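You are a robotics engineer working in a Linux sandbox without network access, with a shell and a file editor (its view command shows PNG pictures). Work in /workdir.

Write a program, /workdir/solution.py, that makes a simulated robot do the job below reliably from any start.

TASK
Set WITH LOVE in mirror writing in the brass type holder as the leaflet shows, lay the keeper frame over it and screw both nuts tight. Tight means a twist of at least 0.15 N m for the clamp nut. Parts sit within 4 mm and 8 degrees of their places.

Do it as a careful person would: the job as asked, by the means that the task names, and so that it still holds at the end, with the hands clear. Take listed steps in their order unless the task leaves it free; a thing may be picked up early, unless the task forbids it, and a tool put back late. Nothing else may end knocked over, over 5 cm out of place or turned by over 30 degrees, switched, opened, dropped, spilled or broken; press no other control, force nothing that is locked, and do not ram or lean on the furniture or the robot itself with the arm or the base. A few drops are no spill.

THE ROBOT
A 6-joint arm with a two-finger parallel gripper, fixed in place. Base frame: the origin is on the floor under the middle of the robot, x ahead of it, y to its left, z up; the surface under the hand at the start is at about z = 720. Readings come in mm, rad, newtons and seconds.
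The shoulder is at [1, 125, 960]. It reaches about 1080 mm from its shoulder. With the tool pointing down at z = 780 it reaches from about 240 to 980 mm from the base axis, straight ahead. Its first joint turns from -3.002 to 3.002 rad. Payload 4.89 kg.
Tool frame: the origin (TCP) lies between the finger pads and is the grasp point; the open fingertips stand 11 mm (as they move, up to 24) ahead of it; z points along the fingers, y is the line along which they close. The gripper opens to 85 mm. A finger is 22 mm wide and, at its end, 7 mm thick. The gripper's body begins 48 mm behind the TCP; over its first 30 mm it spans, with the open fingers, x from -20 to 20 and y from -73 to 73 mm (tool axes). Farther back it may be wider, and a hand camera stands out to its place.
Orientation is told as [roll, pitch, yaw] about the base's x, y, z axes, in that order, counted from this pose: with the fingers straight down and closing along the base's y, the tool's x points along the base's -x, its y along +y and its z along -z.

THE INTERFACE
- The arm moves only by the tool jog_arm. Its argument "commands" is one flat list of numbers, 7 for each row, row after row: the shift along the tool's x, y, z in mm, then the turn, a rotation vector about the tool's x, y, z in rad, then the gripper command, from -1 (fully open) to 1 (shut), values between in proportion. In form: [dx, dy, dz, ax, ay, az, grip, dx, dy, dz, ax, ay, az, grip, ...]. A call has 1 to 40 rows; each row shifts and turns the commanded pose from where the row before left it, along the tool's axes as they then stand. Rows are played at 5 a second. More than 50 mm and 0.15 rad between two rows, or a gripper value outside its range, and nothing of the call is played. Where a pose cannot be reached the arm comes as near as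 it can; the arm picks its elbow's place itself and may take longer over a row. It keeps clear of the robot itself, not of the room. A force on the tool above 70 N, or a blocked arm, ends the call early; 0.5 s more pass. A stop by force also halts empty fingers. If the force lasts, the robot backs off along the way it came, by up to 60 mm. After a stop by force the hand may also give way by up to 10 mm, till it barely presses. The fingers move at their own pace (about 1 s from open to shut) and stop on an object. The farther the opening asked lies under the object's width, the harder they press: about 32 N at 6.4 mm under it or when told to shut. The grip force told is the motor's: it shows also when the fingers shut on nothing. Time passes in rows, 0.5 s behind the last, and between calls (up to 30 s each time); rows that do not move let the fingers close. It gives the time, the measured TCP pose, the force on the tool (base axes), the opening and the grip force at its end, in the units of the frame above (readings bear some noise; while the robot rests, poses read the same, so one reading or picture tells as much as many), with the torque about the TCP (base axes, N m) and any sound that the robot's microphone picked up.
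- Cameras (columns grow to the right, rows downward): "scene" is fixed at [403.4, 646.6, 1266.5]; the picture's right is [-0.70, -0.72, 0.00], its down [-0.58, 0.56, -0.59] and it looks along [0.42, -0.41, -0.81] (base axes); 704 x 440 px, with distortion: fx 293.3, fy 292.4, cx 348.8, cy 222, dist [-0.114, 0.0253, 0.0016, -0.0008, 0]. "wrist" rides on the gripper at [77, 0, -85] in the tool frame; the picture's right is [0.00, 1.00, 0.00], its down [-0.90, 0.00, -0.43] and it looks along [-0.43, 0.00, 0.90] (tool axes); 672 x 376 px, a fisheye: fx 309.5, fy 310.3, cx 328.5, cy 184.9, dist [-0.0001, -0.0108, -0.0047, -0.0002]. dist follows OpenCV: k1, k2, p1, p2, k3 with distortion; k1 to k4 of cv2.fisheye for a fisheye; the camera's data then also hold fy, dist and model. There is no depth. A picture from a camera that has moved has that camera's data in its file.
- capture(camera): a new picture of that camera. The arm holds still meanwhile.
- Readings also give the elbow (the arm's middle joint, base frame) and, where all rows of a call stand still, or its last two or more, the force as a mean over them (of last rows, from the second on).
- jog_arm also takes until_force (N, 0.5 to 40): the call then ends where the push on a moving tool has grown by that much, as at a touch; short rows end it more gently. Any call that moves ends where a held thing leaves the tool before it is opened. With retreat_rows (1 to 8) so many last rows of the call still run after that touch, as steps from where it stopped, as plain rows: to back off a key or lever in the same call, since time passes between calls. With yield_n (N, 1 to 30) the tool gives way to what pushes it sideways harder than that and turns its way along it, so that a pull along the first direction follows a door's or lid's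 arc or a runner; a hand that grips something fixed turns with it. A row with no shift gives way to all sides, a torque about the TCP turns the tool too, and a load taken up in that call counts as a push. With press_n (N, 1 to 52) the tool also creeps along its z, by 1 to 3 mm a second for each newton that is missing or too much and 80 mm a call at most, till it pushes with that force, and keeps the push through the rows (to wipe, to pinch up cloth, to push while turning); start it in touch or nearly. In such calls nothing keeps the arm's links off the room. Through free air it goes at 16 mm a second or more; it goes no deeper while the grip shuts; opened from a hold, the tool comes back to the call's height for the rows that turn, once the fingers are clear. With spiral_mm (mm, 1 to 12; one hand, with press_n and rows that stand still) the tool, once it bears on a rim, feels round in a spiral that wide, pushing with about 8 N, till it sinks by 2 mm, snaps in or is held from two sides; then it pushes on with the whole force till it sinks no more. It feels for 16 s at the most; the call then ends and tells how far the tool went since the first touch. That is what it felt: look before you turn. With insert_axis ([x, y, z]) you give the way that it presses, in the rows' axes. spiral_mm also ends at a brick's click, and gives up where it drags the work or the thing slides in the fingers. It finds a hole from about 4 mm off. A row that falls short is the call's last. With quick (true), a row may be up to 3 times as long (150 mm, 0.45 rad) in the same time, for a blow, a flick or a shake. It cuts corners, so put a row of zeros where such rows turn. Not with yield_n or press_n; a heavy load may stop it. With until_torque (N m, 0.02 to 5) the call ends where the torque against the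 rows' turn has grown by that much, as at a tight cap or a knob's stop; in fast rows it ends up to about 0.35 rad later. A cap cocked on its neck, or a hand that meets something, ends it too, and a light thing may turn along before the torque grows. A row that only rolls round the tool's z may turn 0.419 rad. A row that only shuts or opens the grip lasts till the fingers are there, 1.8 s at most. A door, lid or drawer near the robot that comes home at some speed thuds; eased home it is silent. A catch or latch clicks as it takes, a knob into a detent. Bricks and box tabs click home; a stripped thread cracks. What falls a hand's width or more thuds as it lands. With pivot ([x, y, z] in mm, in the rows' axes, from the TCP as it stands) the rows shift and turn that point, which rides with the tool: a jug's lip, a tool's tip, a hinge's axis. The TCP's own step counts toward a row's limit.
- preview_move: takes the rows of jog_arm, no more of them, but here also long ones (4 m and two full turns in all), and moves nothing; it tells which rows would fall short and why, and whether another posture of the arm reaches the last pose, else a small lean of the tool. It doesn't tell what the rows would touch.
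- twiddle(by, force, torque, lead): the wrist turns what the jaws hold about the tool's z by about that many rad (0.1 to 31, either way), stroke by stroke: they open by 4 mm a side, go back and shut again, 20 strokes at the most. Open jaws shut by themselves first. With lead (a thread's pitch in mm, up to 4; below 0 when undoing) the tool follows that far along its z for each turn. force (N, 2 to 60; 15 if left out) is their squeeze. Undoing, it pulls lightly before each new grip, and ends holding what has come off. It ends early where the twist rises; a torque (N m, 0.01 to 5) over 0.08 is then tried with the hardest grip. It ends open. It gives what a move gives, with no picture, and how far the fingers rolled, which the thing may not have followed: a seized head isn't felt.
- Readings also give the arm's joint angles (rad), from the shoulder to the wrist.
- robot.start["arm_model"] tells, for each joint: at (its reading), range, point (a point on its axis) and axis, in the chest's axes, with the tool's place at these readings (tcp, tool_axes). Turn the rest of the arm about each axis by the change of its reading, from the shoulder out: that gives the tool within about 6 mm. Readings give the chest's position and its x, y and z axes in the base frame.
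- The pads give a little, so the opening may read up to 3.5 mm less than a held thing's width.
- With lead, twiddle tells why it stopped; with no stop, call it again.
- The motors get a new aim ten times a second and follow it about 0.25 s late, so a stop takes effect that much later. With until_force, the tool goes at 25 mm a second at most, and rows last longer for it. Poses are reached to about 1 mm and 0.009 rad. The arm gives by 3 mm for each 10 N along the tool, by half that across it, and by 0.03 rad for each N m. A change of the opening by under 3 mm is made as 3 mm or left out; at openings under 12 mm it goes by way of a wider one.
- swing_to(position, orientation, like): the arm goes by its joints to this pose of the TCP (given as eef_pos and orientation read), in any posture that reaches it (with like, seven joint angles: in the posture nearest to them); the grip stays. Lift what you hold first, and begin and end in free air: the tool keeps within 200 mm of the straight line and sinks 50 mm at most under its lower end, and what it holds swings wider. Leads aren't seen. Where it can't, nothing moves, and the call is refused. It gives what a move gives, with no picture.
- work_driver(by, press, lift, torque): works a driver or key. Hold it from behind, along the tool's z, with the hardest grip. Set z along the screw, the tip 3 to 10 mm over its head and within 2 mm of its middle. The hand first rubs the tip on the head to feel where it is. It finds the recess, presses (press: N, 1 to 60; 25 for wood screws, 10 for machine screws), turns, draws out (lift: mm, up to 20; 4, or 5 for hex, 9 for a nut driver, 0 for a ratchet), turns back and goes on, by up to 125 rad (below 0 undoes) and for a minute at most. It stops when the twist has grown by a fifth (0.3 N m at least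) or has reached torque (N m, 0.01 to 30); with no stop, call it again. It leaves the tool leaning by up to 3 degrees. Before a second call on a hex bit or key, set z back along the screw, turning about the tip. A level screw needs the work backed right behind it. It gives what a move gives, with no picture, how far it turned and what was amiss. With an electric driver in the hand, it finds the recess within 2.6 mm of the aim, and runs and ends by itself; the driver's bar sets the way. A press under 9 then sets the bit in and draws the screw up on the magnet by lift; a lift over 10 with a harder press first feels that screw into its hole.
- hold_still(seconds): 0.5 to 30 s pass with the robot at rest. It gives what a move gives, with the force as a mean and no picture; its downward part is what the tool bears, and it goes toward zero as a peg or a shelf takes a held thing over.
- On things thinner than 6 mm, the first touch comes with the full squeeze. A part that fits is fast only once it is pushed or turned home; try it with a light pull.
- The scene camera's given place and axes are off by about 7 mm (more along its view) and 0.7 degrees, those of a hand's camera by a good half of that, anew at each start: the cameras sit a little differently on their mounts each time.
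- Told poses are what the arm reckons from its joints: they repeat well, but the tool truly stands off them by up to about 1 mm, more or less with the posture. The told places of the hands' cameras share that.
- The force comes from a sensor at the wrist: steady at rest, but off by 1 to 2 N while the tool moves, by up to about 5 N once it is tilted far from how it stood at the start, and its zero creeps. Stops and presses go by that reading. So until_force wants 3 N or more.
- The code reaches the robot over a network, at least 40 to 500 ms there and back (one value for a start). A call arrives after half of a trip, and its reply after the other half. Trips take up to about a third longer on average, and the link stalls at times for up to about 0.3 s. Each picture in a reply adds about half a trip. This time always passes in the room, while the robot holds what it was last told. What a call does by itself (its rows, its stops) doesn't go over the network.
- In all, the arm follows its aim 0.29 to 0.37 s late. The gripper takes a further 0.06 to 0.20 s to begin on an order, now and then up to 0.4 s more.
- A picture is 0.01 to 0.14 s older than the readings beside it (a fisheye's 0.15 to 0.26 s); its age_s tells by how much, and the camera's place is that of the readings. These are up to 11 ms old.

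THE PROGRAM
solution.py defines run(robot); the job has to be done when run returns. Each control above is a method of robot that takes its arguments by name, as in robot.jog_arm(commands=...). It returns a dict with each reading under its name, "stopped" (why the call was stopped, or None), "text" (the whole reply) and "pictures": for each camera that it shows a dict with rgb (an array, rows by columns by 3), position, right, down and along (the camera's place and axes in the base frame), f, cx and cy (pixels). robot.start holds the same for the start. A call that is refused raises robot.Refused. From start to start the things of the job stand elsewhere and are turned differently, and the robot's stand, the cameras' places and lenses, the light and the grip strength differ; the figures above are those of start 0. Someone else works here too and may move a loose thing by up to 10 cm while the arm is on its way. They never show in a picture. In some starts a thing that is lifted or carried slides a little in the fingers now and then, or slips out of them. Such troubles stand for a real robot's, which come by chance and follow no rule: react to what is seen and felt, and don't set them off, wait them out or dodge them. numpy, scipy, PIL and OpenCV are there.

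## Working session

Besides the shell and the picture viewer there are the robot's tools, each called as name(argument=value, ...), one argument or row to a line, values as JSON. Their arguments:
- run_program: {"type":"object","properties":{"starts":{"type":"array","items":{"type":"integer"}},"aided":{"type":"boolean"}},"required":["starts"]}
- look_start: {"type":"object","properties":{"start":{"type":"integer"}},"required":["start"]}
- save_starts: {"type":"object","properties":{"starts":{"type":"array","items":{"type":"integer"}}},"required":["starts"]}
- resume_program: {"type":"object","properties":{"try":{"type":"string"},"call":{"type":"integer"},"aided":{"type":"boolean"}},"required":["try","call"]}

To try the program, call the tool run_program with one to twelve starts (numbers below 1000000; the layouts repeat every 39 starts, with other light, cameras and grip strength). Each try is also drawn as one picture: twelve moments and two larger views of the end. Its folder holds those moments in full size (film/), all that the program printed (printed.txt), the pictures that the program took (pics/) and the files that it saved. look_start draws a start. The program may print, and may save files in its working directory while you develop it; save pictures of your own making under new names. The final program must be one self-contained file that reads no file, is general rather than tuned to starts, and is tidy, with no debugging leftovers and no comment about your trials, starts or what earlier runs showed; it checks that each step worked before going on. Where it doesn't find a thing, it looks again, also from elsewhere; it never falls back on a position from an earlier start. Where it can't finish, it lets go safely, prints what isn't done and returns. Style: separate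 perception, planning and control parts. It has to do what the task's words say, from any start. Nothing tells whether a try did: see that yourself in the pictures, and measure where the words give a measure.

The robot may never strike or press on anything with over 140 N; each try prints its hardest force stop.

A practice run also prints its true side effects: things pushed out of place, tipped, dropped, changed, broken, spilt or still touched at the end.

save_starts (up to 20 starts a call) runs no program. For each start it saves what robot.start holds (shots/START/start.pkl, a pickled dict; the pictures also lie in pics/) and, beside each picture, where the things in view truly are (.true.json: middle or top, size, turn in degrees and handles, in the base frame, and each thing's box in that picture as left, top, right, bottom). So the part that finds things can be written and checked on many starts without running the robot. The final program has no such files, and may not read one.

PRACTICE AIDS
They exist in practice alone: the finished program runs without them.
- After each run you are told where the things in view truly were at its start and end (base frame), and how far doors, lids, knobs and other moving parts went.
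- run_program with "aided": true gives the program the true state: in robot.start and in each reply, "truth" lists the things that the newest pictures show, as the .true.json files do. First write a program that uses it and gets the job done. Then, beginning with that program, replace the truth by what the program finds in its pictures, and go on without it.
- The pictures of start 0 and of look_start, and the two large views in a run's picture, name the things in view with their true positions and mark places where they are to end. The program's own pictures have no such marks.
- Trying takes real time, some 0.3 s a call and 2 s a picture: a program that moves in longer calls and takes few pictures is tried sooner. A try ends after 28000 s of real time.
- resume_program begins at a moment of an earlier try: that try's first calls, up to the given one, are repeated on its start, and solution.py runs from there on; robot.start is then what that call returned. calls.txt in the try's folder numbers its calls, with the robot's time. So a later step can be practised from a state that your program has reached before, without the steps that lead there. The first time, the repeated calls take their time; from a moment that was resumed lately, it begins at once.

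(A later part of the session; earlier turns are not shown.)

```bash
cd /workdir && ls && wc -l src/*.py && cat src/g_job.py
```

```text
build.py
dev
lib.py
pics
runs
shots
solution.py
src
start0
tab.py
v.png
v2.png
v3.png
v4.png
  170 src/a_head.py
  255 src/b_kit.py
  238 src/c_vision.py
  226 src/d_find.py
  232 src/dz_bench.py
  211 src/e_plan.py
  104 src/f_control.py
  316 src/g_job.py
 1752 total


# ======================================================================================
# The job
# ======================================================================================

@dataclass
class Load:
    """The part in the hand; held is its pose in the tool's frame."""
    kind: str
    grasp: Grasp
    held: np.ndarray


class Job:
    TRIES = 8
    LEAD_IN = 24.0
    SWING = 0.52                            # to either side; any farther and the fingers would meet the type
    TIGHT_ENOUGH, TIGHT_AIM = 0.18, 0.27    # N m

    def __init__(self, robot):
        self.robot, self.arm = robot, Arm(robot)
        self.bench, self.load = Bench(self.arm), None
        self.started = {}       # for each stud that bears a nut, how far that has been turned

    def steps(self):
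        return ([("measure the holder", self.measure_holder), ("look over the bench", self.take_stock)]
                + [(f"set the {name_of(kind)}", lambda kind=kind: self.set_slug(kind)) for kind in LINE]
                + [("lay the keeper frame on", self.lay_keeper)]
                + [(f"screw the {name} nut tight", lambda side=side: self.screw_nut(side))
                   for name, side in (("first", 1), ("second", -1))])

    def run(self):
        steps = self.steps()
        while steps and self.attempt(*steps[0]):
            steps.pop(0)
        self.withdraw()
        print("Not done: " + "; ".join(name for name, _ in steps) if steps else "Done.")

    def attempt(self, name, step):
        for _ in range(self.TRIES):
            try:
                step()
                return True
            except Trouble as trouble:
                print(f"Could not yet {name}: {trouble}.")
                self.let_go()
        return False

    def planner(self, leave_out=None):
        return Planner(self.arm.kinematics, self.bench.holder, self.bench.obstacles(leave_out))

    def settle(self, tool):
        self.arm.settle(tool, self.bench.holder[:3, :3])

    # ---- getting to know the bench

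    def measure_holder(self):
        arm, bench = self.arm, self.bench
        bench.find_holder(self.robot.start)
        arm.clear_height = bench.holder[2, 3] + 68
        views = bench.gauge_holder()
        probe = bench.holder @ turn(Z, np.pi / 2) @ FINGERS_DOWN @ shift(z=-tip_ahead(0))
        arm.open_to(0)
        arm.travel(shift(z=15) @ probe)
        felt = arm.feel(shift(z=-POCKET_DEPTH - 8) @ probe, 4, pace=1)
        height = arm.pose[2, 3] - tip_ahead(0) + POCKET_DEPTH
        arm.move(raised(arm.aim, arm.clear_height))
        arm.open_to(FULL_OPENING)
        if not felt or abs(height - bench.holder[2, 3]) > 4.5:
            raise Trouble("the floor of the holder's pocket is not where it seems")
        bench.pin_height(views, height)

    def take_stock(self):
        self.bench.find_keeper()
        self.bench.survey(self.bench.row(-90) + [self.bench.point(x, 50) for x in (190, -190)])

    # ---- taking and letting go

    def take(self, kind, pose, grasp):
        arm, tool = self.arm, pose @ grasp.tool
        out = way_out(tool)
        arm.open_to(grasp.opening)
        arm.travel(shift(*self.LEAD_IN * out) @ tool)
        self.settle(arm.aim)
        if arm.feel(tool, 5, pace=3):
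            if np.linalg.norm(arm.aim[:3, 3] - tool[:3, 3]) > 2.5:
                arm.move(shift(*self.LEAD_IN * out) @ tool, pace=10)
                raise Trouble("the fingers met something on their way down")
            arm.move(shift(*0.8 * out) @ arm.aim)
        amiss = apply(inverse(arm.pose), tool[:3, 3]) * (X + Z)      # along y the closing pads centre the part
        self.load = Load(kind, grasp, shift(*amiss) @ inverse(grasp.tool))
        arm.open_to(0)
        if not arm.holds(grasp.span):
            self.release()
            raise Trouble(f"the fingers did not close on the {name_of(kind)}")
        arm.move(shift(z=self.LEAD_IN) @ arm.aim, pace=8)
        self.check_load()

    def check_load(self):
        if not self.arm.holds(self.load.grasp.span):
            raise Trouble(f"the {name_of(self.load.kind)} left the fingers")

    def measure_load(self):
        """Looks how the part sits in the hand, since it may have slid."""
        self.check_load()
        held, support = fit_held(self.bench.picture(), self.load.kind, self.load.held)
        if support > 0.4:
            self.load.held = held

    def release(self, opening=None):
        arm, load = self.arm, self.load
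        arm.open_to(opening or load.grasp.opening)
        self.load = None
        arm.move(shift(*self.LEAD_IN * way_out(arm.aim)) @ arm.aim, pace=8)

    def put_down(self, place):
        arm, kind, tool = self.arm, self.load.kind, place @ inverse(self.load.held)
        arm.travel(shift(z=14) @ tool)
        self.check_load()
        arm.feel(shift(z=-4) @ tool, 4, pace=1.5)
        self.release()
        spot = np.append(shape_of(kind).middle(place)[:2], self.bench.point(0, 0)[2])
        self.bench.things.append(Thing(spot))
        self.bench.last_seen[kind] = spot

    def let_go(self):
        """After a mishap: puts down what is in the hand and brings the open hand up clear."""
        arm, load = self.arm, self.load
        try:
            if load and arm.holds(load.grasp.span):
                arm.move(raised(arm.aim, arm.clear_height), pace=10)
                self.put_down(self.planner().free_place(load.kind, np.eye(4), load.grasp, arm.pose[:3, 3]))
            elif load:
                self.bench.last_seen[load.kind] = np.append(arm.pose[:2, 3], self.bench.point(0, 0)[2])
            self.load = None
            arm.move(raised(arm.aim, arm.clear_height), pace=10)
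            arm.open_to(FULL_OPENING)
        except Trouble as trouble:
            print(f"While making safe: {trouble}.")

    def withdraw(self):
        self.let_go()
        self.arm.move(raised(self.arm.aim, self.arm.clear_height + 120))

    # ---- the slugs

    def set_slug(self, kind):
        for _ in range(5):
            self.arm.open_to(FULL_OPENING)
            thing = self.bench.find(kind, self.arm.pose[:3, 3])
            reading, planner = thing.reading, self.planner(thing)
            chosen = reading.face_up and planner.for_setting(kind, reading.pose)
            if chosen:
                self.take(kind, *chosen)
                self.bench.things.remove(thing)
                return self.insert_slug(kind)
            plan = planner.for_turning(reading.kind, reading.pose)
            if plan is None:
                raise Trouble("there is no room to take it")
            self.take(reading.kind, reading.pose, plan[0])
            self.bench.things.remove(thing)
            self.put_down(plan[1])
        raise Trouble("it does not come to stand upright")

    def insert_slug(self, kind):
        """Lowers the slug into the pocket beside the line's end, and slides it up to that."""
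        arm, bench = self.arm, self.bench
        end = POCKET_HALF[0] - sum(WIDTH[other] for other, _ in bench.line)
        home = end - WIDTH[kind] / 2
        gap = min(2.5, (end + POCKET_HALF[0] - WIDTH[kind]) / 2)

        def tool(x, y, z):
            return bench.holder @ shift(home - gap + x, y, z) @ inverse(self.load.held)

        arm.travel(tool(0, 0, 34))
        self.measure_load()
        for x, y in ((0, 0), (0, 1.2), (0, -1.2), (-1.2, 0), (1.2, 0), (0, 2.4), (0, -2.4)):
            self.settle(tool(x, y, 20))
            arm.feel(tool(x, y, -POCKET_DEPTH - 5), 7)
            self.check_load()
            if arm.pose[2, 3] < tool(x, y, -POCKET_DEPTH / 2)[2, 3]:
                break
            arm.move(shift(z=20) @ arm.aim, pace=10)
        else:
            raise Trouble("it does not go into the pocket")
        arm.move(shift(z=1.2) @ arm.aim)
        arm.feel(shift(*(gap + 4) * bench.holder[:3, 0]) @ arm.aim, 4, pace=1)
        self.release(27)
        bench.line.append((kind, shift(home, 0, -POCKET_DEPTH)))
        arm.travel(raised(arm.aim, arm.clear_height))
        arm.open_to(FULL_OPENING)
        if not bench.last_is_seated():
            bench.line.pop()
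            raise Trouble("it does not stand in its place")

    # ---- the keeper

    def lay_keeper(self):
        arm, bench = self.arm, self.bench
        arm.open_to(FULL_OPENING)
        pose = bench.find_keeper()
        chosen = self.planner(KEEPER).choose([pose], keeper_grasps())
        if chosen is None:
            raise Trouble("there is no room to take it")
        self.take(KEEPER, *chosen)

        def tool(x, y, z):
            return bench.holder @ shift(x, y, z) @ inverse(self.load.held)

        arm.travel(tool(0, 0, 30))
        self.measure_load()
        for x, y in search_pattern(1.15, 2):
            self.settle(tool(x, y, STUD_HEIGHT + 4))
            arm.feel(tool(x, y, -4), 7)
            self.check_load()
            if arm.pose[2, 3] < tool(x, y, 4)[2, 3]:
                break
            arm.move(shift(z=5) @ arm.aim, pace=5)
        else:
            raise Trouble("it does not go over the studs")
        self.release(54)
        bench.keeper = bench.holder
        arm.travel(raised(arm.aim, arm.clear_height))
        arm.open_to(FULL_OPENING)
        seat = inverse(bench.holder) @ bench.find_keeper()
        if np.linalg.norm(seat[:3, 3]) > 3 or tilt_of(seat) > 1.5 * DEG:
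            raise Trouble("it does not lie flat on the holder")

    # ---- the nuts

    def screw_nut(self, side):
        if side not in self.started:
            self.start_nut(side)
        self.tighten_nut(side)

    def over_stud(self, side, height, angle=0.0):
        """The tool's pose with the fingertips at a height over the holder, closing across it."""
        return (self.bench.holder @ shift(side * STUD_X, 0, height + tip_ahead(2 * NUT_RADIUS))
                @ FINGERS_DOWN @ turn(Z, angle))

    def start_nut(self, side):
        """Fetches a nut and lets it down on a stud as far as the thread."""
        arm, bench = self.arm, self.bench
        arm.open_to(FULL_OPENING)
        thing = bench.find(NUT, bench.point(side * STUD_X, 0))
        pose = level_pose(thing.reading.pose[:3, 3], heading(bench.holder[:3, 0]) + np.pi)
        chosen = self.planner(thing).choose([pose], nut_grasps())
        if chosen is None:
            raise Trouble("there is no room to take the nut")
        self.take(NUT, *chosen)
        bench.things.remove(thing)

        def tool(x, y, z):
            axes = self.over_stud(side, 0)[:3, :3]
            return make_pose(axes, bench.point(side * STUD_X + x, y, z) - axes @ self.load.held[:3, 3])

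        arm.travel(tool(0, 0, STUD_HEIGHT + 12))
        self.measure_load()
        for x, y in search_pattern(1.15, 2):
            self.settle(tool(x, y, STUD_HEIGHT + 4))
            arm.feel(tool(x, y, STUD_HEIGHT - PLAIN_TIP - 4), 5, pace=1.5)
            self.check_load()
            if arm.pose[2, 3] < tool(x, y, STUD_HEIGHT - PLAIN_TIP / 2)[2, 3]:
                break
            arm.move(shift(z=4) @ arm.aim, pace=4)
        else:
            raise Trouble("the nut does not go on its stud")
        arm.roll(self.SWING)
        arm.open_to(26)
        self.load, self.started[side] = None, 0.0

    def regrip_nut(self, side):
        """Swings back and takes the nut again, as far down as it has come."""
        arm = self.arm
        hub = max(STUD_HEIGHT - PLAIN_TIP - THREAD_PITCH * self.started[side] / (2 * np.pi), KEEPER_THICKNESS)
        grip = self.over_stud(side, max(hub + HUB_HEIGHT + 2, 14.8), -self.SWING)
        arm.open_to(26)
        if apart(arm.aim[:3, 3], grip[:3, 3]) > 5 or arm.aim[2, 3] > grip[2, 3] + 10:
            arm.travel(shift(z=16) @ grip)
            if arm.feel(grip, 6):
                raise Trouble("the fingers do not get down round the nut")
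        arm.move(grip)
        arm.open_to(0)
        if not arm.holds(2 * NUT_RADIUS):
            del self.started[side]
            raise Trouble("the nut is not on its stud")

    def tighten_nut(self, side):
        arm, travel = self.arm, STUD_HEIGHT - PLAIN_TIP - KEEPER_THICKNESS
        for _ in range(int(1.5 * np.pi * travel / THREAD_PITCH / self.SWING)):
            self.regrip_nut(side)
            stiff = arm.roll(2 * self.SWING, until_torque=0.12)
            self.started[side] += 2 * self.SWING
            if stiff and self.final_twist(side) >= self.TIGHT_ENOUGH:
                arm.open_to(26)
                arm.move(raised(arm.aim, arm.clear_height), pace=10)
                return
        del self.started[side]
        raise Trouble("the nut turns without coming tight")

    def final_twist(self, side):
        """Turns the nut on in small steps till the torque is ample or the pads slide. Returns the torque."""
        arm, torques = self.arm, [0.0, 0.0]
        self.regrip_nut(side)
        arm.tare()
        for _ in range(round(2 * self.SWING / 0.07)):
            arm.roll(0.07)
            torques.append(arm.moment[2])
            if np.mean(torques[-3:]) > self.TIGHT_AIM:
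                break
        return float(np.mean(torques[-3:]))


def run(robot):
    Job(robot).run()
```

```bash
cd /workdir && cat src/a_head.py src/b_kit.py src/f_control.py
```

```text
"""Sets WITH LOVE in mirror writing in the type holder, lays the keeper frame on and screws it down.

Parts of this file: geometry, the kit's dimensions, perception, planning, control, the job.
Lengths are in mm, angles in rad, forces in N. A pose is a 4 x 4 matrix in the robot's base frame.
"""
from dataclasses import dataclass, field
from functools import lru_cache

import cv2
import numpy as np
from numpy.lib.stride_tricks import sliding_window_view
from scipy import ndimage
from scipy.optimize import least_squares
from scipy.spatial.transform import Rotation


class Trouble(Exception):
    """A step did not go as planned."""


# ======================================================================================
# Geometry
# ======================================================================================

X, Y, Z = np.eye(3)
DEG = np.pi / 180


def make_pose(axes=None, origin=(0, 0, 0)):
    pose = np.eye(4)
    pose[:3, :3] = np.eye(3) if axes is None else axes
    pose[:3, 3] = origin
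    return pose


def shift(x=0.0, y=0.0, z=0.0):
    return make_pose(origin=(x, y, z))


def turn(axis, angle=1.0):
    return make_pose(cv2.Rodrigues(np.asarray(axis, float) * angle)[0])


def inverse(pose):
    return make_pose(pose[:3, :3].T, -pose[:3, :3].T @ pose[:3, 3])


def apply(pose, points):
    return np.asarray(points, float) @ pose[:3, :3].T + pose[:3, 3]


def level_pose(origin, yaw):
    return shift(*origin) @ turn(Z, yaw)


def heading(vector):
    return np.arctan2(vector[1], vector[0])


def wrap(angle):
    return (angle + np.pi) % (2 * np.pi) - np.pi


def unit(vectors):
    return vectors / np.maximum(np.linalg.norm(vectors, axis=-1, keepdims=True), 1e-9)


def rotation_between(a, b):
    """The rotation vector, in a's axes, that turns pose a into pose b."""
    return Rotation.from_matrix(a[:3, :3].T @ b[:3, :3]).as_rotvec()


def tilt_of(pose):
    return np.arccos(np.clip(pose[2, 2], -1, 1))


def plumbed(tool):
    """The tool's pose, turned the shortest way till the fingers point straight down."""
    axis = np.cross(tool[:3, 2], -Z)
    swing = turn(unit(axis), np.arctan2(np.linalg.norm(axis), -tool[2, 2]))
    return make_pose(swing[:3, :3] @ tool[:3, :3], tool[:3, 3])


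def raised(pose, height):
    """The pose, lifted to that height if it is lower."""
    return shift(z=max(0.0, height - pose[2, 3])) @ pose


def apart(a, b):
    """The level distance of two points."""
    return float(np.hypot(a[0] - b[0], a[1] - b[1]))


def nudged(pose, step, axes):
    """The pose after a small shift and turn (six numbers, in the given axes) about its origin."""
    return make_pose(turn(axes @ step[3:])[:3, :3] @ pose[:3, :3], pose[:3, 3] + axes @ step[:3])


@dataclass
class Box:
    low: np.ndarray
    high: np.ndarray
    pose: np.ndarray = field(default_factory=make_pose)

    def __post_init__(self):
        self.low, self.high = np.minimum(self.low, self.high), np.maximum(self.low, self.high)

    def placed(self, pose):
        return Box(self.low, self.high, pose @ self.pose)

    def grown(self, margin):
        return Box(self.low - margin, self.high + margin, self.pose)

    def widened(self, margin):
        return Box(self.low - margin * (X + Y), self.high + margin * (X + Y), self.pose)

    def corners(self):
        picks = np.array(list(np.ndindex(2, 2, 2)), bool)
        return apply(self.pose, np.where(picks, self.high, self.low))

    def under(self, points):
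        """Which points lie over or under the box."""
        local = apply(inverse(self.pose), points)
        return ((local > self.low) & (local < self.high))[..., :2].all(-1)

    def hides(self, points, eye):
        """Which points have this box between them and the eye."""
        local = inverse(self.pose)
        start = apply(local, points)
        ray = apply(local, eye) - start + 1e-9
        a, b = (self.low - start) / ray, (self.high - start) / ray
        enter, leave = np.minimum(a, b).max(-1), np.maximum(a, b).min(-1)
        return (enter < leave) & (leave > 0) & (enter < 1)


def least_gap(boxes, others):
    """A lower bound of the distance between two sets of boxes; below zero they overlap."""
    def measures(group):
        poses = np.array([box.pose for box in group])
        low, high = np.array([box.low for box in group]), np.array([box.high for box in group])
        axes = poses[:, :3, :3].transpose(0, 2, 1)
        return poses[:, :3, 3] + np.einsum("ni,nij->nj", (low + high) / 2, axes), axes, (high - low) / 2

    (middle_a, axes_a, half_a), (middle_b, axes_b, half_b) = measures(boxes), measures(others)
    a, b = np.broadcast_arrays(axes_a[:, None], axes_b[None])
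    crossed = np.cross(a[:, :, :, None], b[:, :, None]).reshape(len(boxes), len(others), 9, 3)
    lines = np.concatenate([a, b, unit(crossed + 1e-6)], axis=2)
    distance = np.abs(lines @ (middle_a[:, None] - middle_b)[..., None])
    extent = (np.abs(lines @ a.swapaxes(2, 3)) @ half_a[:, None, :, None]
              + np.abs(lines @ b.swapaxes(2, 3)) @ half_b[None, :, :, None])
    return float((distance - extent).max(axis=2).min())


def centred_box(half_x, half_y, bottom, top):
    return Box([-half_x, -half_y, bottom], [half_x, half_y, top])


def frame_boxes(outer, inner, bottom, top):
    """A plate with a window, as four boxes; outer and inner are half sizes."""
    sides = [Box([-outer[0], s * inner[1], bottom], [outer[0], s * outer[1], top]) for s in (-1, 1)]
    ends = [Box([s * inner[0], -outer[1], bottom], [s * outer[0], outer[1], top]) for s in (-1, 1)]
    return sides + ends


def in_sight(points, eye, boxes):
    seen = np.ones(np.shape(points)[:-1], bool)
    for box in boxes:
        seen &= ~box.hides(points, eye)
    return seen


# ======================================================================================
# The kit and the hand
# ======================================================================================
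# The holder's frame lies in the middle of its top face, with x along the line of type and
# y toward the leaflet. The line begins at +x, and the letters' heads point to +y.

TABLE_HEIGHT = 720.0
LINE = "WITH LOVE"
SPACER, NUT, KEEPER = " ", "nut", "keeper"
SYMMETRIC = "IHON" + SPACER
WIDTH = {"W": 23.0, "I": 9.0, "T": 14.0, "H": 17.0, SPACER: 7.0, "L": 12.0, "O": 18.0, "V": 16.0,
         "E": 13.0, "K": 15.0, "N": 20.0}
FOOT_HALF, FOOT_HEIGHT = 13.0, 4.8
BODY_HALF, BODY_HEIGHT, SPACER_HEIGHT, CHAMFER = 10.0, 20.2, 16.0, 1.0
TYPE_HEIGHT, STROKE = 22.6, 3.0

HOLDER_HALF, HOLDER_HEIGHT = (102.0, 25.0), 13.0
POCKET_HALF, POCKET_DEPTH = (65.5, 13.5), 5.85
STUD_X, STUD_RADIUS, STUD_HEIGHT = 86.0, 3.0, 18.0
KEEPER_HALF, WINDOW_HALF, KEEPER_THICKNESS, HOLE_RADIUS = (102.0, 22.0), (65.8, 10.7), 5.0, 3.7
NUT_RADIUS, NUT_HEIGHT, HUB_RADIUS, HUB_HEIGHT = 10.8, 14.0, 6.0, 5.0

THREAD_PITCH, PLAIN_TIP = 1.0, 6.0      # a nut drops over the stud's plain tip before its thread takes

BOARD_THICKNESS = 10.0
BOARD = Box([-300, -150, -HOLDER_HEIGHT - BOARD_THICKNESS], [300, 170, -HOLDER_HEIGHT])
LABEL = Box([-65, -145, -HOLDER_HEIGHT], [65, -127, -HOLDER_HEIGHT])
TABLE = Box([-900, -900, -200], [900, 900, BOARD.low[2]])
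LEAFLET = Box([-230, 0, 0], [230, 120, 305], shift(0, 178, BOARD.low[2]) @ turn(X, -20 * DEG))
HOLDER_SEAT = centred_box(109, 33, -HOLDER_HEIGHT, 0)
WORK_AREA = Box([-440, -300, -50], [440, 160, 50])
KEEPER_REST = shift(0, 110, -3)

PAD_HALF_WIDTH, PAD_THICKNESS, PAD_LENGTH = 11.0, 7.0, 38.0
FULL_OPENING = 85.0
FINGERS_DOWN = make_pose(np.diag([-1.0, 1.0, -1.0]))
CAMERA_ON_TOOL = make_pose(np.column_stack([Y, [-0.9026, 0, -0.4305], [-0.4305, 0, 0.9026]]),
                           (76.8, 0.0, -84.6))

BRASS, RAISED, INK, BLACK, STEEL = range(5)


def tip_ahead(opening):
    """How far the fingertips stand ahead of the tool's origin."""
    return float(np.interp(opening, [0, 12, 20, 25, 34, 42, 53, 64, 75, 85],
                           [23.9, 24.3, 24.2, 24.1, 23.3, 22.4, 20.5, 17.8, 14.6, 10.8]))


def finger_boxes(opening):
    """The pads, their backs and the links over them, in the tool's frame."""
    tip, inner = tip_ahead(opening), opening / 2
    boxes = []
    for s in (-1, 1):
        boxes += [Box([-PAD_HALF_WIDTH, s * inner, tip - PAD_LENGTH],
                      [PAD_HALF_WIDTH, s * (inner + PAD_THICKNESS), tip]),
                  Box([-8, s * (inner + 5), tip - PAD_LENGTH], [8, s * (inner + 14), tip - 5]),
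                  Box([-20, s * (inner + 2), -48], [20, s * max(inner + 36, 66), tip - 33])]
    return boxes


def hand_boxes(opening):
    """The fingers, and with some room to spare the gripper's body, the flange and the camera."""
    return finger_boxes(opening) + [centred_box(26, 78, -80, -46), centred_box(46, 50, -290, -74),
                                    Box([-70, -26, -48], [70, 26, 11], CAMERA_ON_TOOL)]


def pen_strokes(letter):
    """The middle lines of a letter's strokes, mirrored as they stand on the slug."""
    angles = np.linspace(0, 2 * np.pi, 25)
    strokes = {
        "W": [[(-1, 1), (-0.52, -1), (0, 0.6), (0.52, -1), (1, 1)]],
        "I": [[(0, -1), (0, 1)], [(-1, 1), (1, 1)], [(-1, -1), (1, -1)]],
        "T": [[(0, -1), (0, 1)], [(-1, 1), (1, 1)]],
        "H": [[(-1, -1), (-1, 1)], [(1, -1), (1, 1)], [(-1, 0), (1, 0)]],
        "L": [[(1, 1), (1, -1), (-1, -1)]],
        "O": [np.column_stack([np.cos(angles), np.sin(angles)])],
        "V": [[(-1, 1), (0, -1), (1, 1)]],
        "E": [[(-1, 1), (1, 1), (1, -1), (-1, -1)], [(1, 0), (-0.7, 0)]],
        "K": [[(1, -1), (1, 1)], [(-1, 1), (1, -0.2)], [(0.3, 0.2), (-1, -1)]],
        "N": [[(1, -1), (1, 1), (-1, -1), (-1, 1)]],
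    }[letter]
    return [np.array(line, float) * [(WIDTH[letter] - 5) / 2, 6.0] for line in strokes]


def stroke_offsets(letter, points):
    """For each point of the face, the vector to the nearest middle line of the letter."""
    starts = np.vstack([line[:-1] for line in pen_strokes(letter)])
    spans = np.vstack([line[1:] for line in pen_strokes(letter)]) - starts
    along = np.clip(((points[:, None] - starts) * spans).sum(-1) / (spans ** 2).sum(-1), 0, 1)
    offsets = starts + along[..., None] * spans - points[:, None]
    return offsets[np.arange(len(points)), np.linalg.norm(offsets, axis=-1).argmin(1)]


class Shape:
    """A part as the camera meets it: solid boxes, points on its edges, spots of its surface."""

    def __init__(self, solids):
        self.solids = solids
        self.edges = np.zeros((0, 7))     # point, direction, length that it stands for
        self.skin = np.zeros((0, 8))      # point, normal, area that it stands for, material
        self.hull = np.vstack([box.corners() for box in solids])

    def add_line(self, corners, spacing=2.0):
        corners = np.array(corners, float)
        for a, b in zip(corners[:-1], corners[1:]):
            length = np.linalg.norm(b - a)
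            count = max(1, round(length / spacing))
            rows = [[*(a + (b - a) * (i + 0.5) / count), *unit(b - a), length / count] for i in range(count)]
            self.edges = np.vstack([self.edges, rows])

    def add_rectangle(self, half, z, spacing):
        self.add_line([(half[0] * i, half[1] * j, z) for i, j in
                       [(-1, -1), (1, -1), (1, 1), (-1, 1), (-1, -1)]], spacing)

    def add_circle(self, x, z, radius, count):
        angles = np.linspace(0, 2 * np.pi, count + 1)
        radius /= np.cos(np.pi / count)
        self.add_line([(x + radius * np.cos(a), radius * np.sin(a), z) for a in angles], 100)

    def add_face(self, corner, u, v, material, spacing=2.5):
        """A rectangle spanned by u and v; it faces along u x v. Returns its rows of the skin."""
        u, v = np.array(u, float), np.array(v, float)
        counts = [max(1, round(np.linalg.norm(side) / spacing)) for side in (u, v)]
        normal = np.cross(u, v)
        rows = [[*(corner + u * (i + 0.5) / counts[0] + v * (j + 0.5) / counts[1]), *unit(normal),
                 np.linalg.norm(normal) / np.prod(counts), material] for i, j in np.ndindex(*counts)]
        self.skin = np.vstack([self.skin, rows])
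        return self.skin[-len(rows):]

    def add_walls(self, box, material):
        """The four upright faces of a box."""
        dx, dy, dz = np.diag(box.high - box.low)
        for corner, u in ((box.low, dx), (box.low + dx, dy), (box.low + dx + dy, -dx), (box.low + dy, -dy)):
            self.add_face(corner, u, dz, material)

    def boxes(self, pose):
        return [box.placed(pose) for box in self.solids]

    def visible(self, rows, pose, eye):
        """The rows of edges or skin that the part itself does not hide from the eye."""
        local_eye = apply(inverse(pose), eye)
        return rows[in_sight(rows[:, :3], local_eye, [box.grown(-0.05) for box in self.solids])]

    def resting(self, pose, height):
        """The pose, raised or lowered till the part's lowest point is at that height."""
        return shift(z=height - apply(pose, self.hull)[:, 2].min()) @ pose

    def bounds(self, pose):
        return Box(self.hull.min(0), self.hull.max(0), pose)

    def middle(self, pose):
        return apply(pose, (self.hull.min(0) + self.hull.max(0)) / 2)


def body_height(kind):
    return SPACER_HEIGHT if kind == SPACER else BODY_HEIGHT


@lru_cache(None)
def slug_shape(kind):
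    """A slug's frame lies in the middle of its sole, with x across its width and z to its face."""
    half, top = WIDTH[kind] / 2, body_height(kind)
    foot = centred_box(half, FOOT_HALF, 0, FOOT_HEIGHT)
    body = centred_box(half, BODY_HALF, FOOT_HEIGHT - 0.2, top - CHAMFER)
    crown = centred_box(half - 0.6, BODY_HALF - CHAMFER, top - CHAMFER - 0.2, top)
    shape = Shape([foot, body, crown])
    flank = [(FOOT_HALF, 0), (FOOT_HALF, FOOT_HEIGHT), (BODY_HALF, FOOT_HEIGHT), (BODY_HALF, top - CHAMFER)]
    profile = [(-y, z) for y, z in flank[::-1]] + flank
    for x in (-half, half):
        shape.add_line([(x, y, z) for y, z in profile])
    for y, z in profile:
        shape.add_line([(-half, y, z), (half, y, z)])
    shape.add_rectangle(crown.high, top, 2.0)
    shape.add_walls(foot, BRASS)
    shape.add_walls(body, BRASS)
    shape.add_face(foot.low, 2 * FOOT_HALF * Y, 2 * half * X, BRASS)
    for y in (-FOOT_HALF, BODY_HALF):
        shape.add_face(np.array([-half, y, FOOT_HEIGHT]), 2 * half * X, (FOOT_HALF - BODY_HALF) * Y, BRASS)
    face = shape.add_face(crown.high * [-1, -1, 1], 2 * crown.high[0] * X, 2 * crown.high[1] * Y, BRASS, 1.25)
    if kind != SPACER:
        raised = np.linalg.norm(stroke_offsets(kind, face[:, :2]), axis=1) < STROKE / 2
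        face[raised, 2], face[:, 7] = TYPE_HEIGHT, np.where(raised, RAISED, INK)
        shape.edges = np.vstack([shape.edges, letter_outline(kind)])
        shape.hull = np.vstack([shape.hull, face[raised, :3]])
    return shape


def letter_outline(letter, spacing=1.5):
    """Edge rows round the raised letter."""
    grid = np.mgrid[-12:12:0.1, -9:9:0.1].transpose(1, 2, 0)
    near = np.linalg.norm(stroke_offsets(letter, grid.reshape(-1, 2)), axis=1) < STROKE / 2
    loops, _ = cv2.findContours(near.reshape(grid.shape[:2]).astype(np.uint8), cv2.RETR_LIST,
                                cv2.CHAIN_APPROX_NONE)
    points = np.vstack([grid[loop[:, 0, 1], loop[:, 0, 0]][::round(spacing / 0.115)] for loop in loops])
    offsets = stroke_offsets(letter, points)
    inward = unit(offsets)
    points = points + offsets - inward * STROKE / 2
    return np.array([[*p, TYPE_HEIGHT, n[1], -n[0], 0, spacing] for p, n in zip(points, inward)])


@lru_cache(None)
def holder_shape():
    studs = [centred_box(STUD_RADIUS, STUD_RADIUS, 0, STUD_HEIGHT).placed(shift(s * STUD_X)) for s in (-1, 1)]
    shape = Shape(frame_boxes(HOLDER_HALF, POCKET_HALF, -HOLDER_HEIGHT, 0) + studs)
    shape.add_rectangle(HOLDER_HALF, 0, 4.0)
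    shape.add_rectangle(POCKET_HALF, 0, 3.0)
    shape.add_face(np.array([-HOLDER_HALF[0], -HOLDER_HALF[1], 0]),
                   2 * HOLDER_HALF[0] * X, 2 * HOLDER_HALF[1] * Y, BRASS, 6.0)
    return shape


@lru_cache(None)
def keeper_shape():
    """The keeper's frame lies in the middle of its lower face."""
    top = KEEPER_THICKNESS
    shape = Shape(frame_boxes(KEEPER_HALF, WINDOW_HALF, 0, top))
    for s in (-1, 1):
        shape.add_line([(x * (KEEPER_HALF[0] - 4), s * KEEPER_HALF[1], top) for x in (-1, 1)], 4.0)
        shape.add_line([(s * KEEPER_HALF[0], y * (KEEPER_HALF[1] - 4), top) for y in (-1, 1)], 3.0)
        shape.add_circle(s * STUD_X, top, HOLE_RADIUS, 12)
    shape.add_rectangle(WINDOW_HALF, top, 3.0)
    for box in shape.solids:
        dx, dy, dz = np.diag(box.high - box.low)
        shape.add_face(box.low + dz, dx, dy, STEEL, 6.0)
    return shape


@lru_cache(None)
def nut_shape():
    """A nut's frame lies in the middle of its hub's end, with z to its knurled head."""
    side = NUT_RADIUS * np.cos(np.pi / 4)
    head = [centred_box(side, side, HUB_HEIGHT, NUT_HEIGHT).placed(turn(Z, a * np.pi / 12)) for a in range(6)]
    shape = Shape(head + [centred_box(HUB_RADIUS - 1, HUB_RADIUS - 1, 0, HUB_HEIGHT)])
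    for z in (HUB_HEIGHT, NUT_HEIGHT):
        shape.add_circle(0, z, NUT_RADIUS, 36)
    for z in (0, NUT_HEIGHT):
        shape.add_circle(0, z, STUD_RADIUS + 0.3, 12)
    for box in head[:2]:
        dx, dy, dz = (box.pose[:3, :3] * (box.high - box.low)).T
        shape.add_face(apply(box.pose, box.low) + dz, dx, dy, BLACK)
        shape.add_face(apply(box.pose, box.low), dy, dx, BLACK)
    for angle in np.arange(16) * np.pi / 8:
        rim = turn(Z, angle)
        shape.add_face(apply(rim, [NUT_RADIUS, -2.1, HUB_HEIGHT]), 4.2 * rim[:3, 1],
                       (NUT_HEIGHT - HUB_HEIGHT) * Z, BLACK)
    return shape


def shape_of(kind):
    return nut_shape() if kind == NUT else keeper_shape() if kind == KEEPER else slug_shape(kind)


def name_of(kind):
    return {NUT: "clamp nut", KEEPER: "keeper frame", SPACER: "spacer"}.get(kind, f"letter {kind}")


# ======================================================================================
# Control: the arm, its grip and its sense of touch
# ======================================================================================

class Arm:
    """Moves the tool by poses in the base frame. The aim is the pose that was commanded last."""
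    ROW_SHIFT, ROW_TURN, CALL_ROWS = 45.0, 0.14, 40
    SLACK = np.array([0.65] * 3 + [0.0055] * 3)

    def __init__(self, robot):
        self.robot, self.grip, self.rest_moment = robot, -1.0, np.zeros(3)
        self.kinematics = Kinematics(robot.start)
        self._read(robot.start)
        self.aim = self.pose
        self.clear_height = self.pose[2, 3]

    def _read(self, reply):
        self.pose = make_pose(Rotation.from_euler("xyz", reply["orientation"]).as_matrix(),
                              reply["eef_pos"]) @ FINGERS_DOWN
        self.moment = np.array(reply["moment"], float) - self.rest_moment
        self.opening, self.squeeze = reply["grip_width"], reply["gripper_force"]

    def _rows(self, way, pace):
        rows, here = [], self.aim
        for goal in way:
            travel, twist = goal[:3, 3] - here[:3, 3], rotation_between(here, goal)
            count = int(np.ceil(max(np.linalg.norm(travel) / pace, np.linalg.norm(twist) / self.ROW_TURN) - 1e-6))
            for _ in range(count):
                rows.append([*(travel @ here[:3, :3] / count), *(twist / count), self.grip])
                here = shift(*travel / count) @ here @ turn(twist / count)
        return rows

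    def _still(self, count):
        return [[0, 0, 0, 0, 0, 0, self.grip]] * count

    def _play(self, rows, **options):
        """Plays rows. Returns why they were stopped, or None."""
        for first in range(0, len(rows), self.CALL_ROWS):
            batch = rows[first:first + self.CALL_ROWS]
            try:
                reply = self.robot.jog_arm(commands=[float(v) for row in batch for v in row], **options)
            except self.robot.Refused as refusal:
                raise Trouble(f"a move was refused ({refusal})")
            self._read(reply)
            if reply["stopped"]:
                self.aim = self.pose
                return reply["stopped"]
            for row in batch:
                self.aim = self.aim @ shift(*row[:3]) @ turn(row[3:6])
        return None

    def picture(self):
        return self.robot.capture(camera="wrist")["pictures"]["wrist"]

    def move(self, *way, pace=ROW_SHIFT):
        """Goes through free air, by way of the given poses."""
        route = [step for start, goal in zip([self.aim, *way], way) for step in self.kinematics.route(start, goal)]
        stopped = self._play(self._rows(route, pace) + self._still(1))
        if stopped or np.linalg.norm(self.pose[:3, 3] - way[-1][:3, 3]) > 6:
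            self.aim = self.pose
            raise Trouble(f"a move was cut short ({stopped or 'out of reach'})")

    def travel(self, goal):
        """Goes up to the clear height, across with the fingers straight down, and down to the goal."""
        first, last = raised(self.aim, self.clear_height), raised(goal, self.clear_height)
        self.move(first, plumbed(first), plumbed(last), last, goal)

    def settle(self, goal, axes):
        """Moves to a pose and corrects what the reading still shows amiss along and about the axes."""
        self.move(goal, pace=12)
        for _ in range(3):
            miss = np.concatenate([(self.pose[:3, 3] - goal[:3, 3]) @ axes,
                                   goal[:3, :3] @ rotation_between(goal, self.pose) @ axes])
            if (np.abs(miss) <= self.SLACK).all():
                return
            self.aim = nudged(goal, miss * (np.abs(miss) > self.SLACK), axes)
            self.move(goal)

    def feel(self, goal, force, pace=2.0):
        """Goes toward a pose till it meets something. Returns whether it did."""
        start, way = self.aim, unit(goal[:3, 3] - self.aim[:3, 3])
        met = bool(self._play(self._rows([goal], pace), until_force=force))
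        if met:
            self.aim = shift(*way * (way @ (self.pose[:3, 3] - start[:3, 3]))) @ start
        return met

    def open_to(self, opening):
        self.grip = float(np.clip(1 - 2 * opening / FULL_OPENING, -1, 1))
        self._play(self._still(1))

    def holds(self, span):
        return self.grip > 0.9 and span - 3.5 < self.opening < span + 1.8

    def tare(self):
        self._play(self._still(3))
        self.rest_moment, self.moment = self.rest_moment + self.moment, np.zeros(3)

    def roll(self, angle, until_torque=None):
        """Turns the tool about its own axis. Returns whether the torque stopped it."""
        count = int(np.ceil(abs(angle) / (0.2 if until_torque else 0.4)))
        options = {"until_torque": until_torque} if until_torque else {}
        return bool(self._play([[0, 0, 0, 0, 0, angle / count, self.grip]] * count, **options))
```

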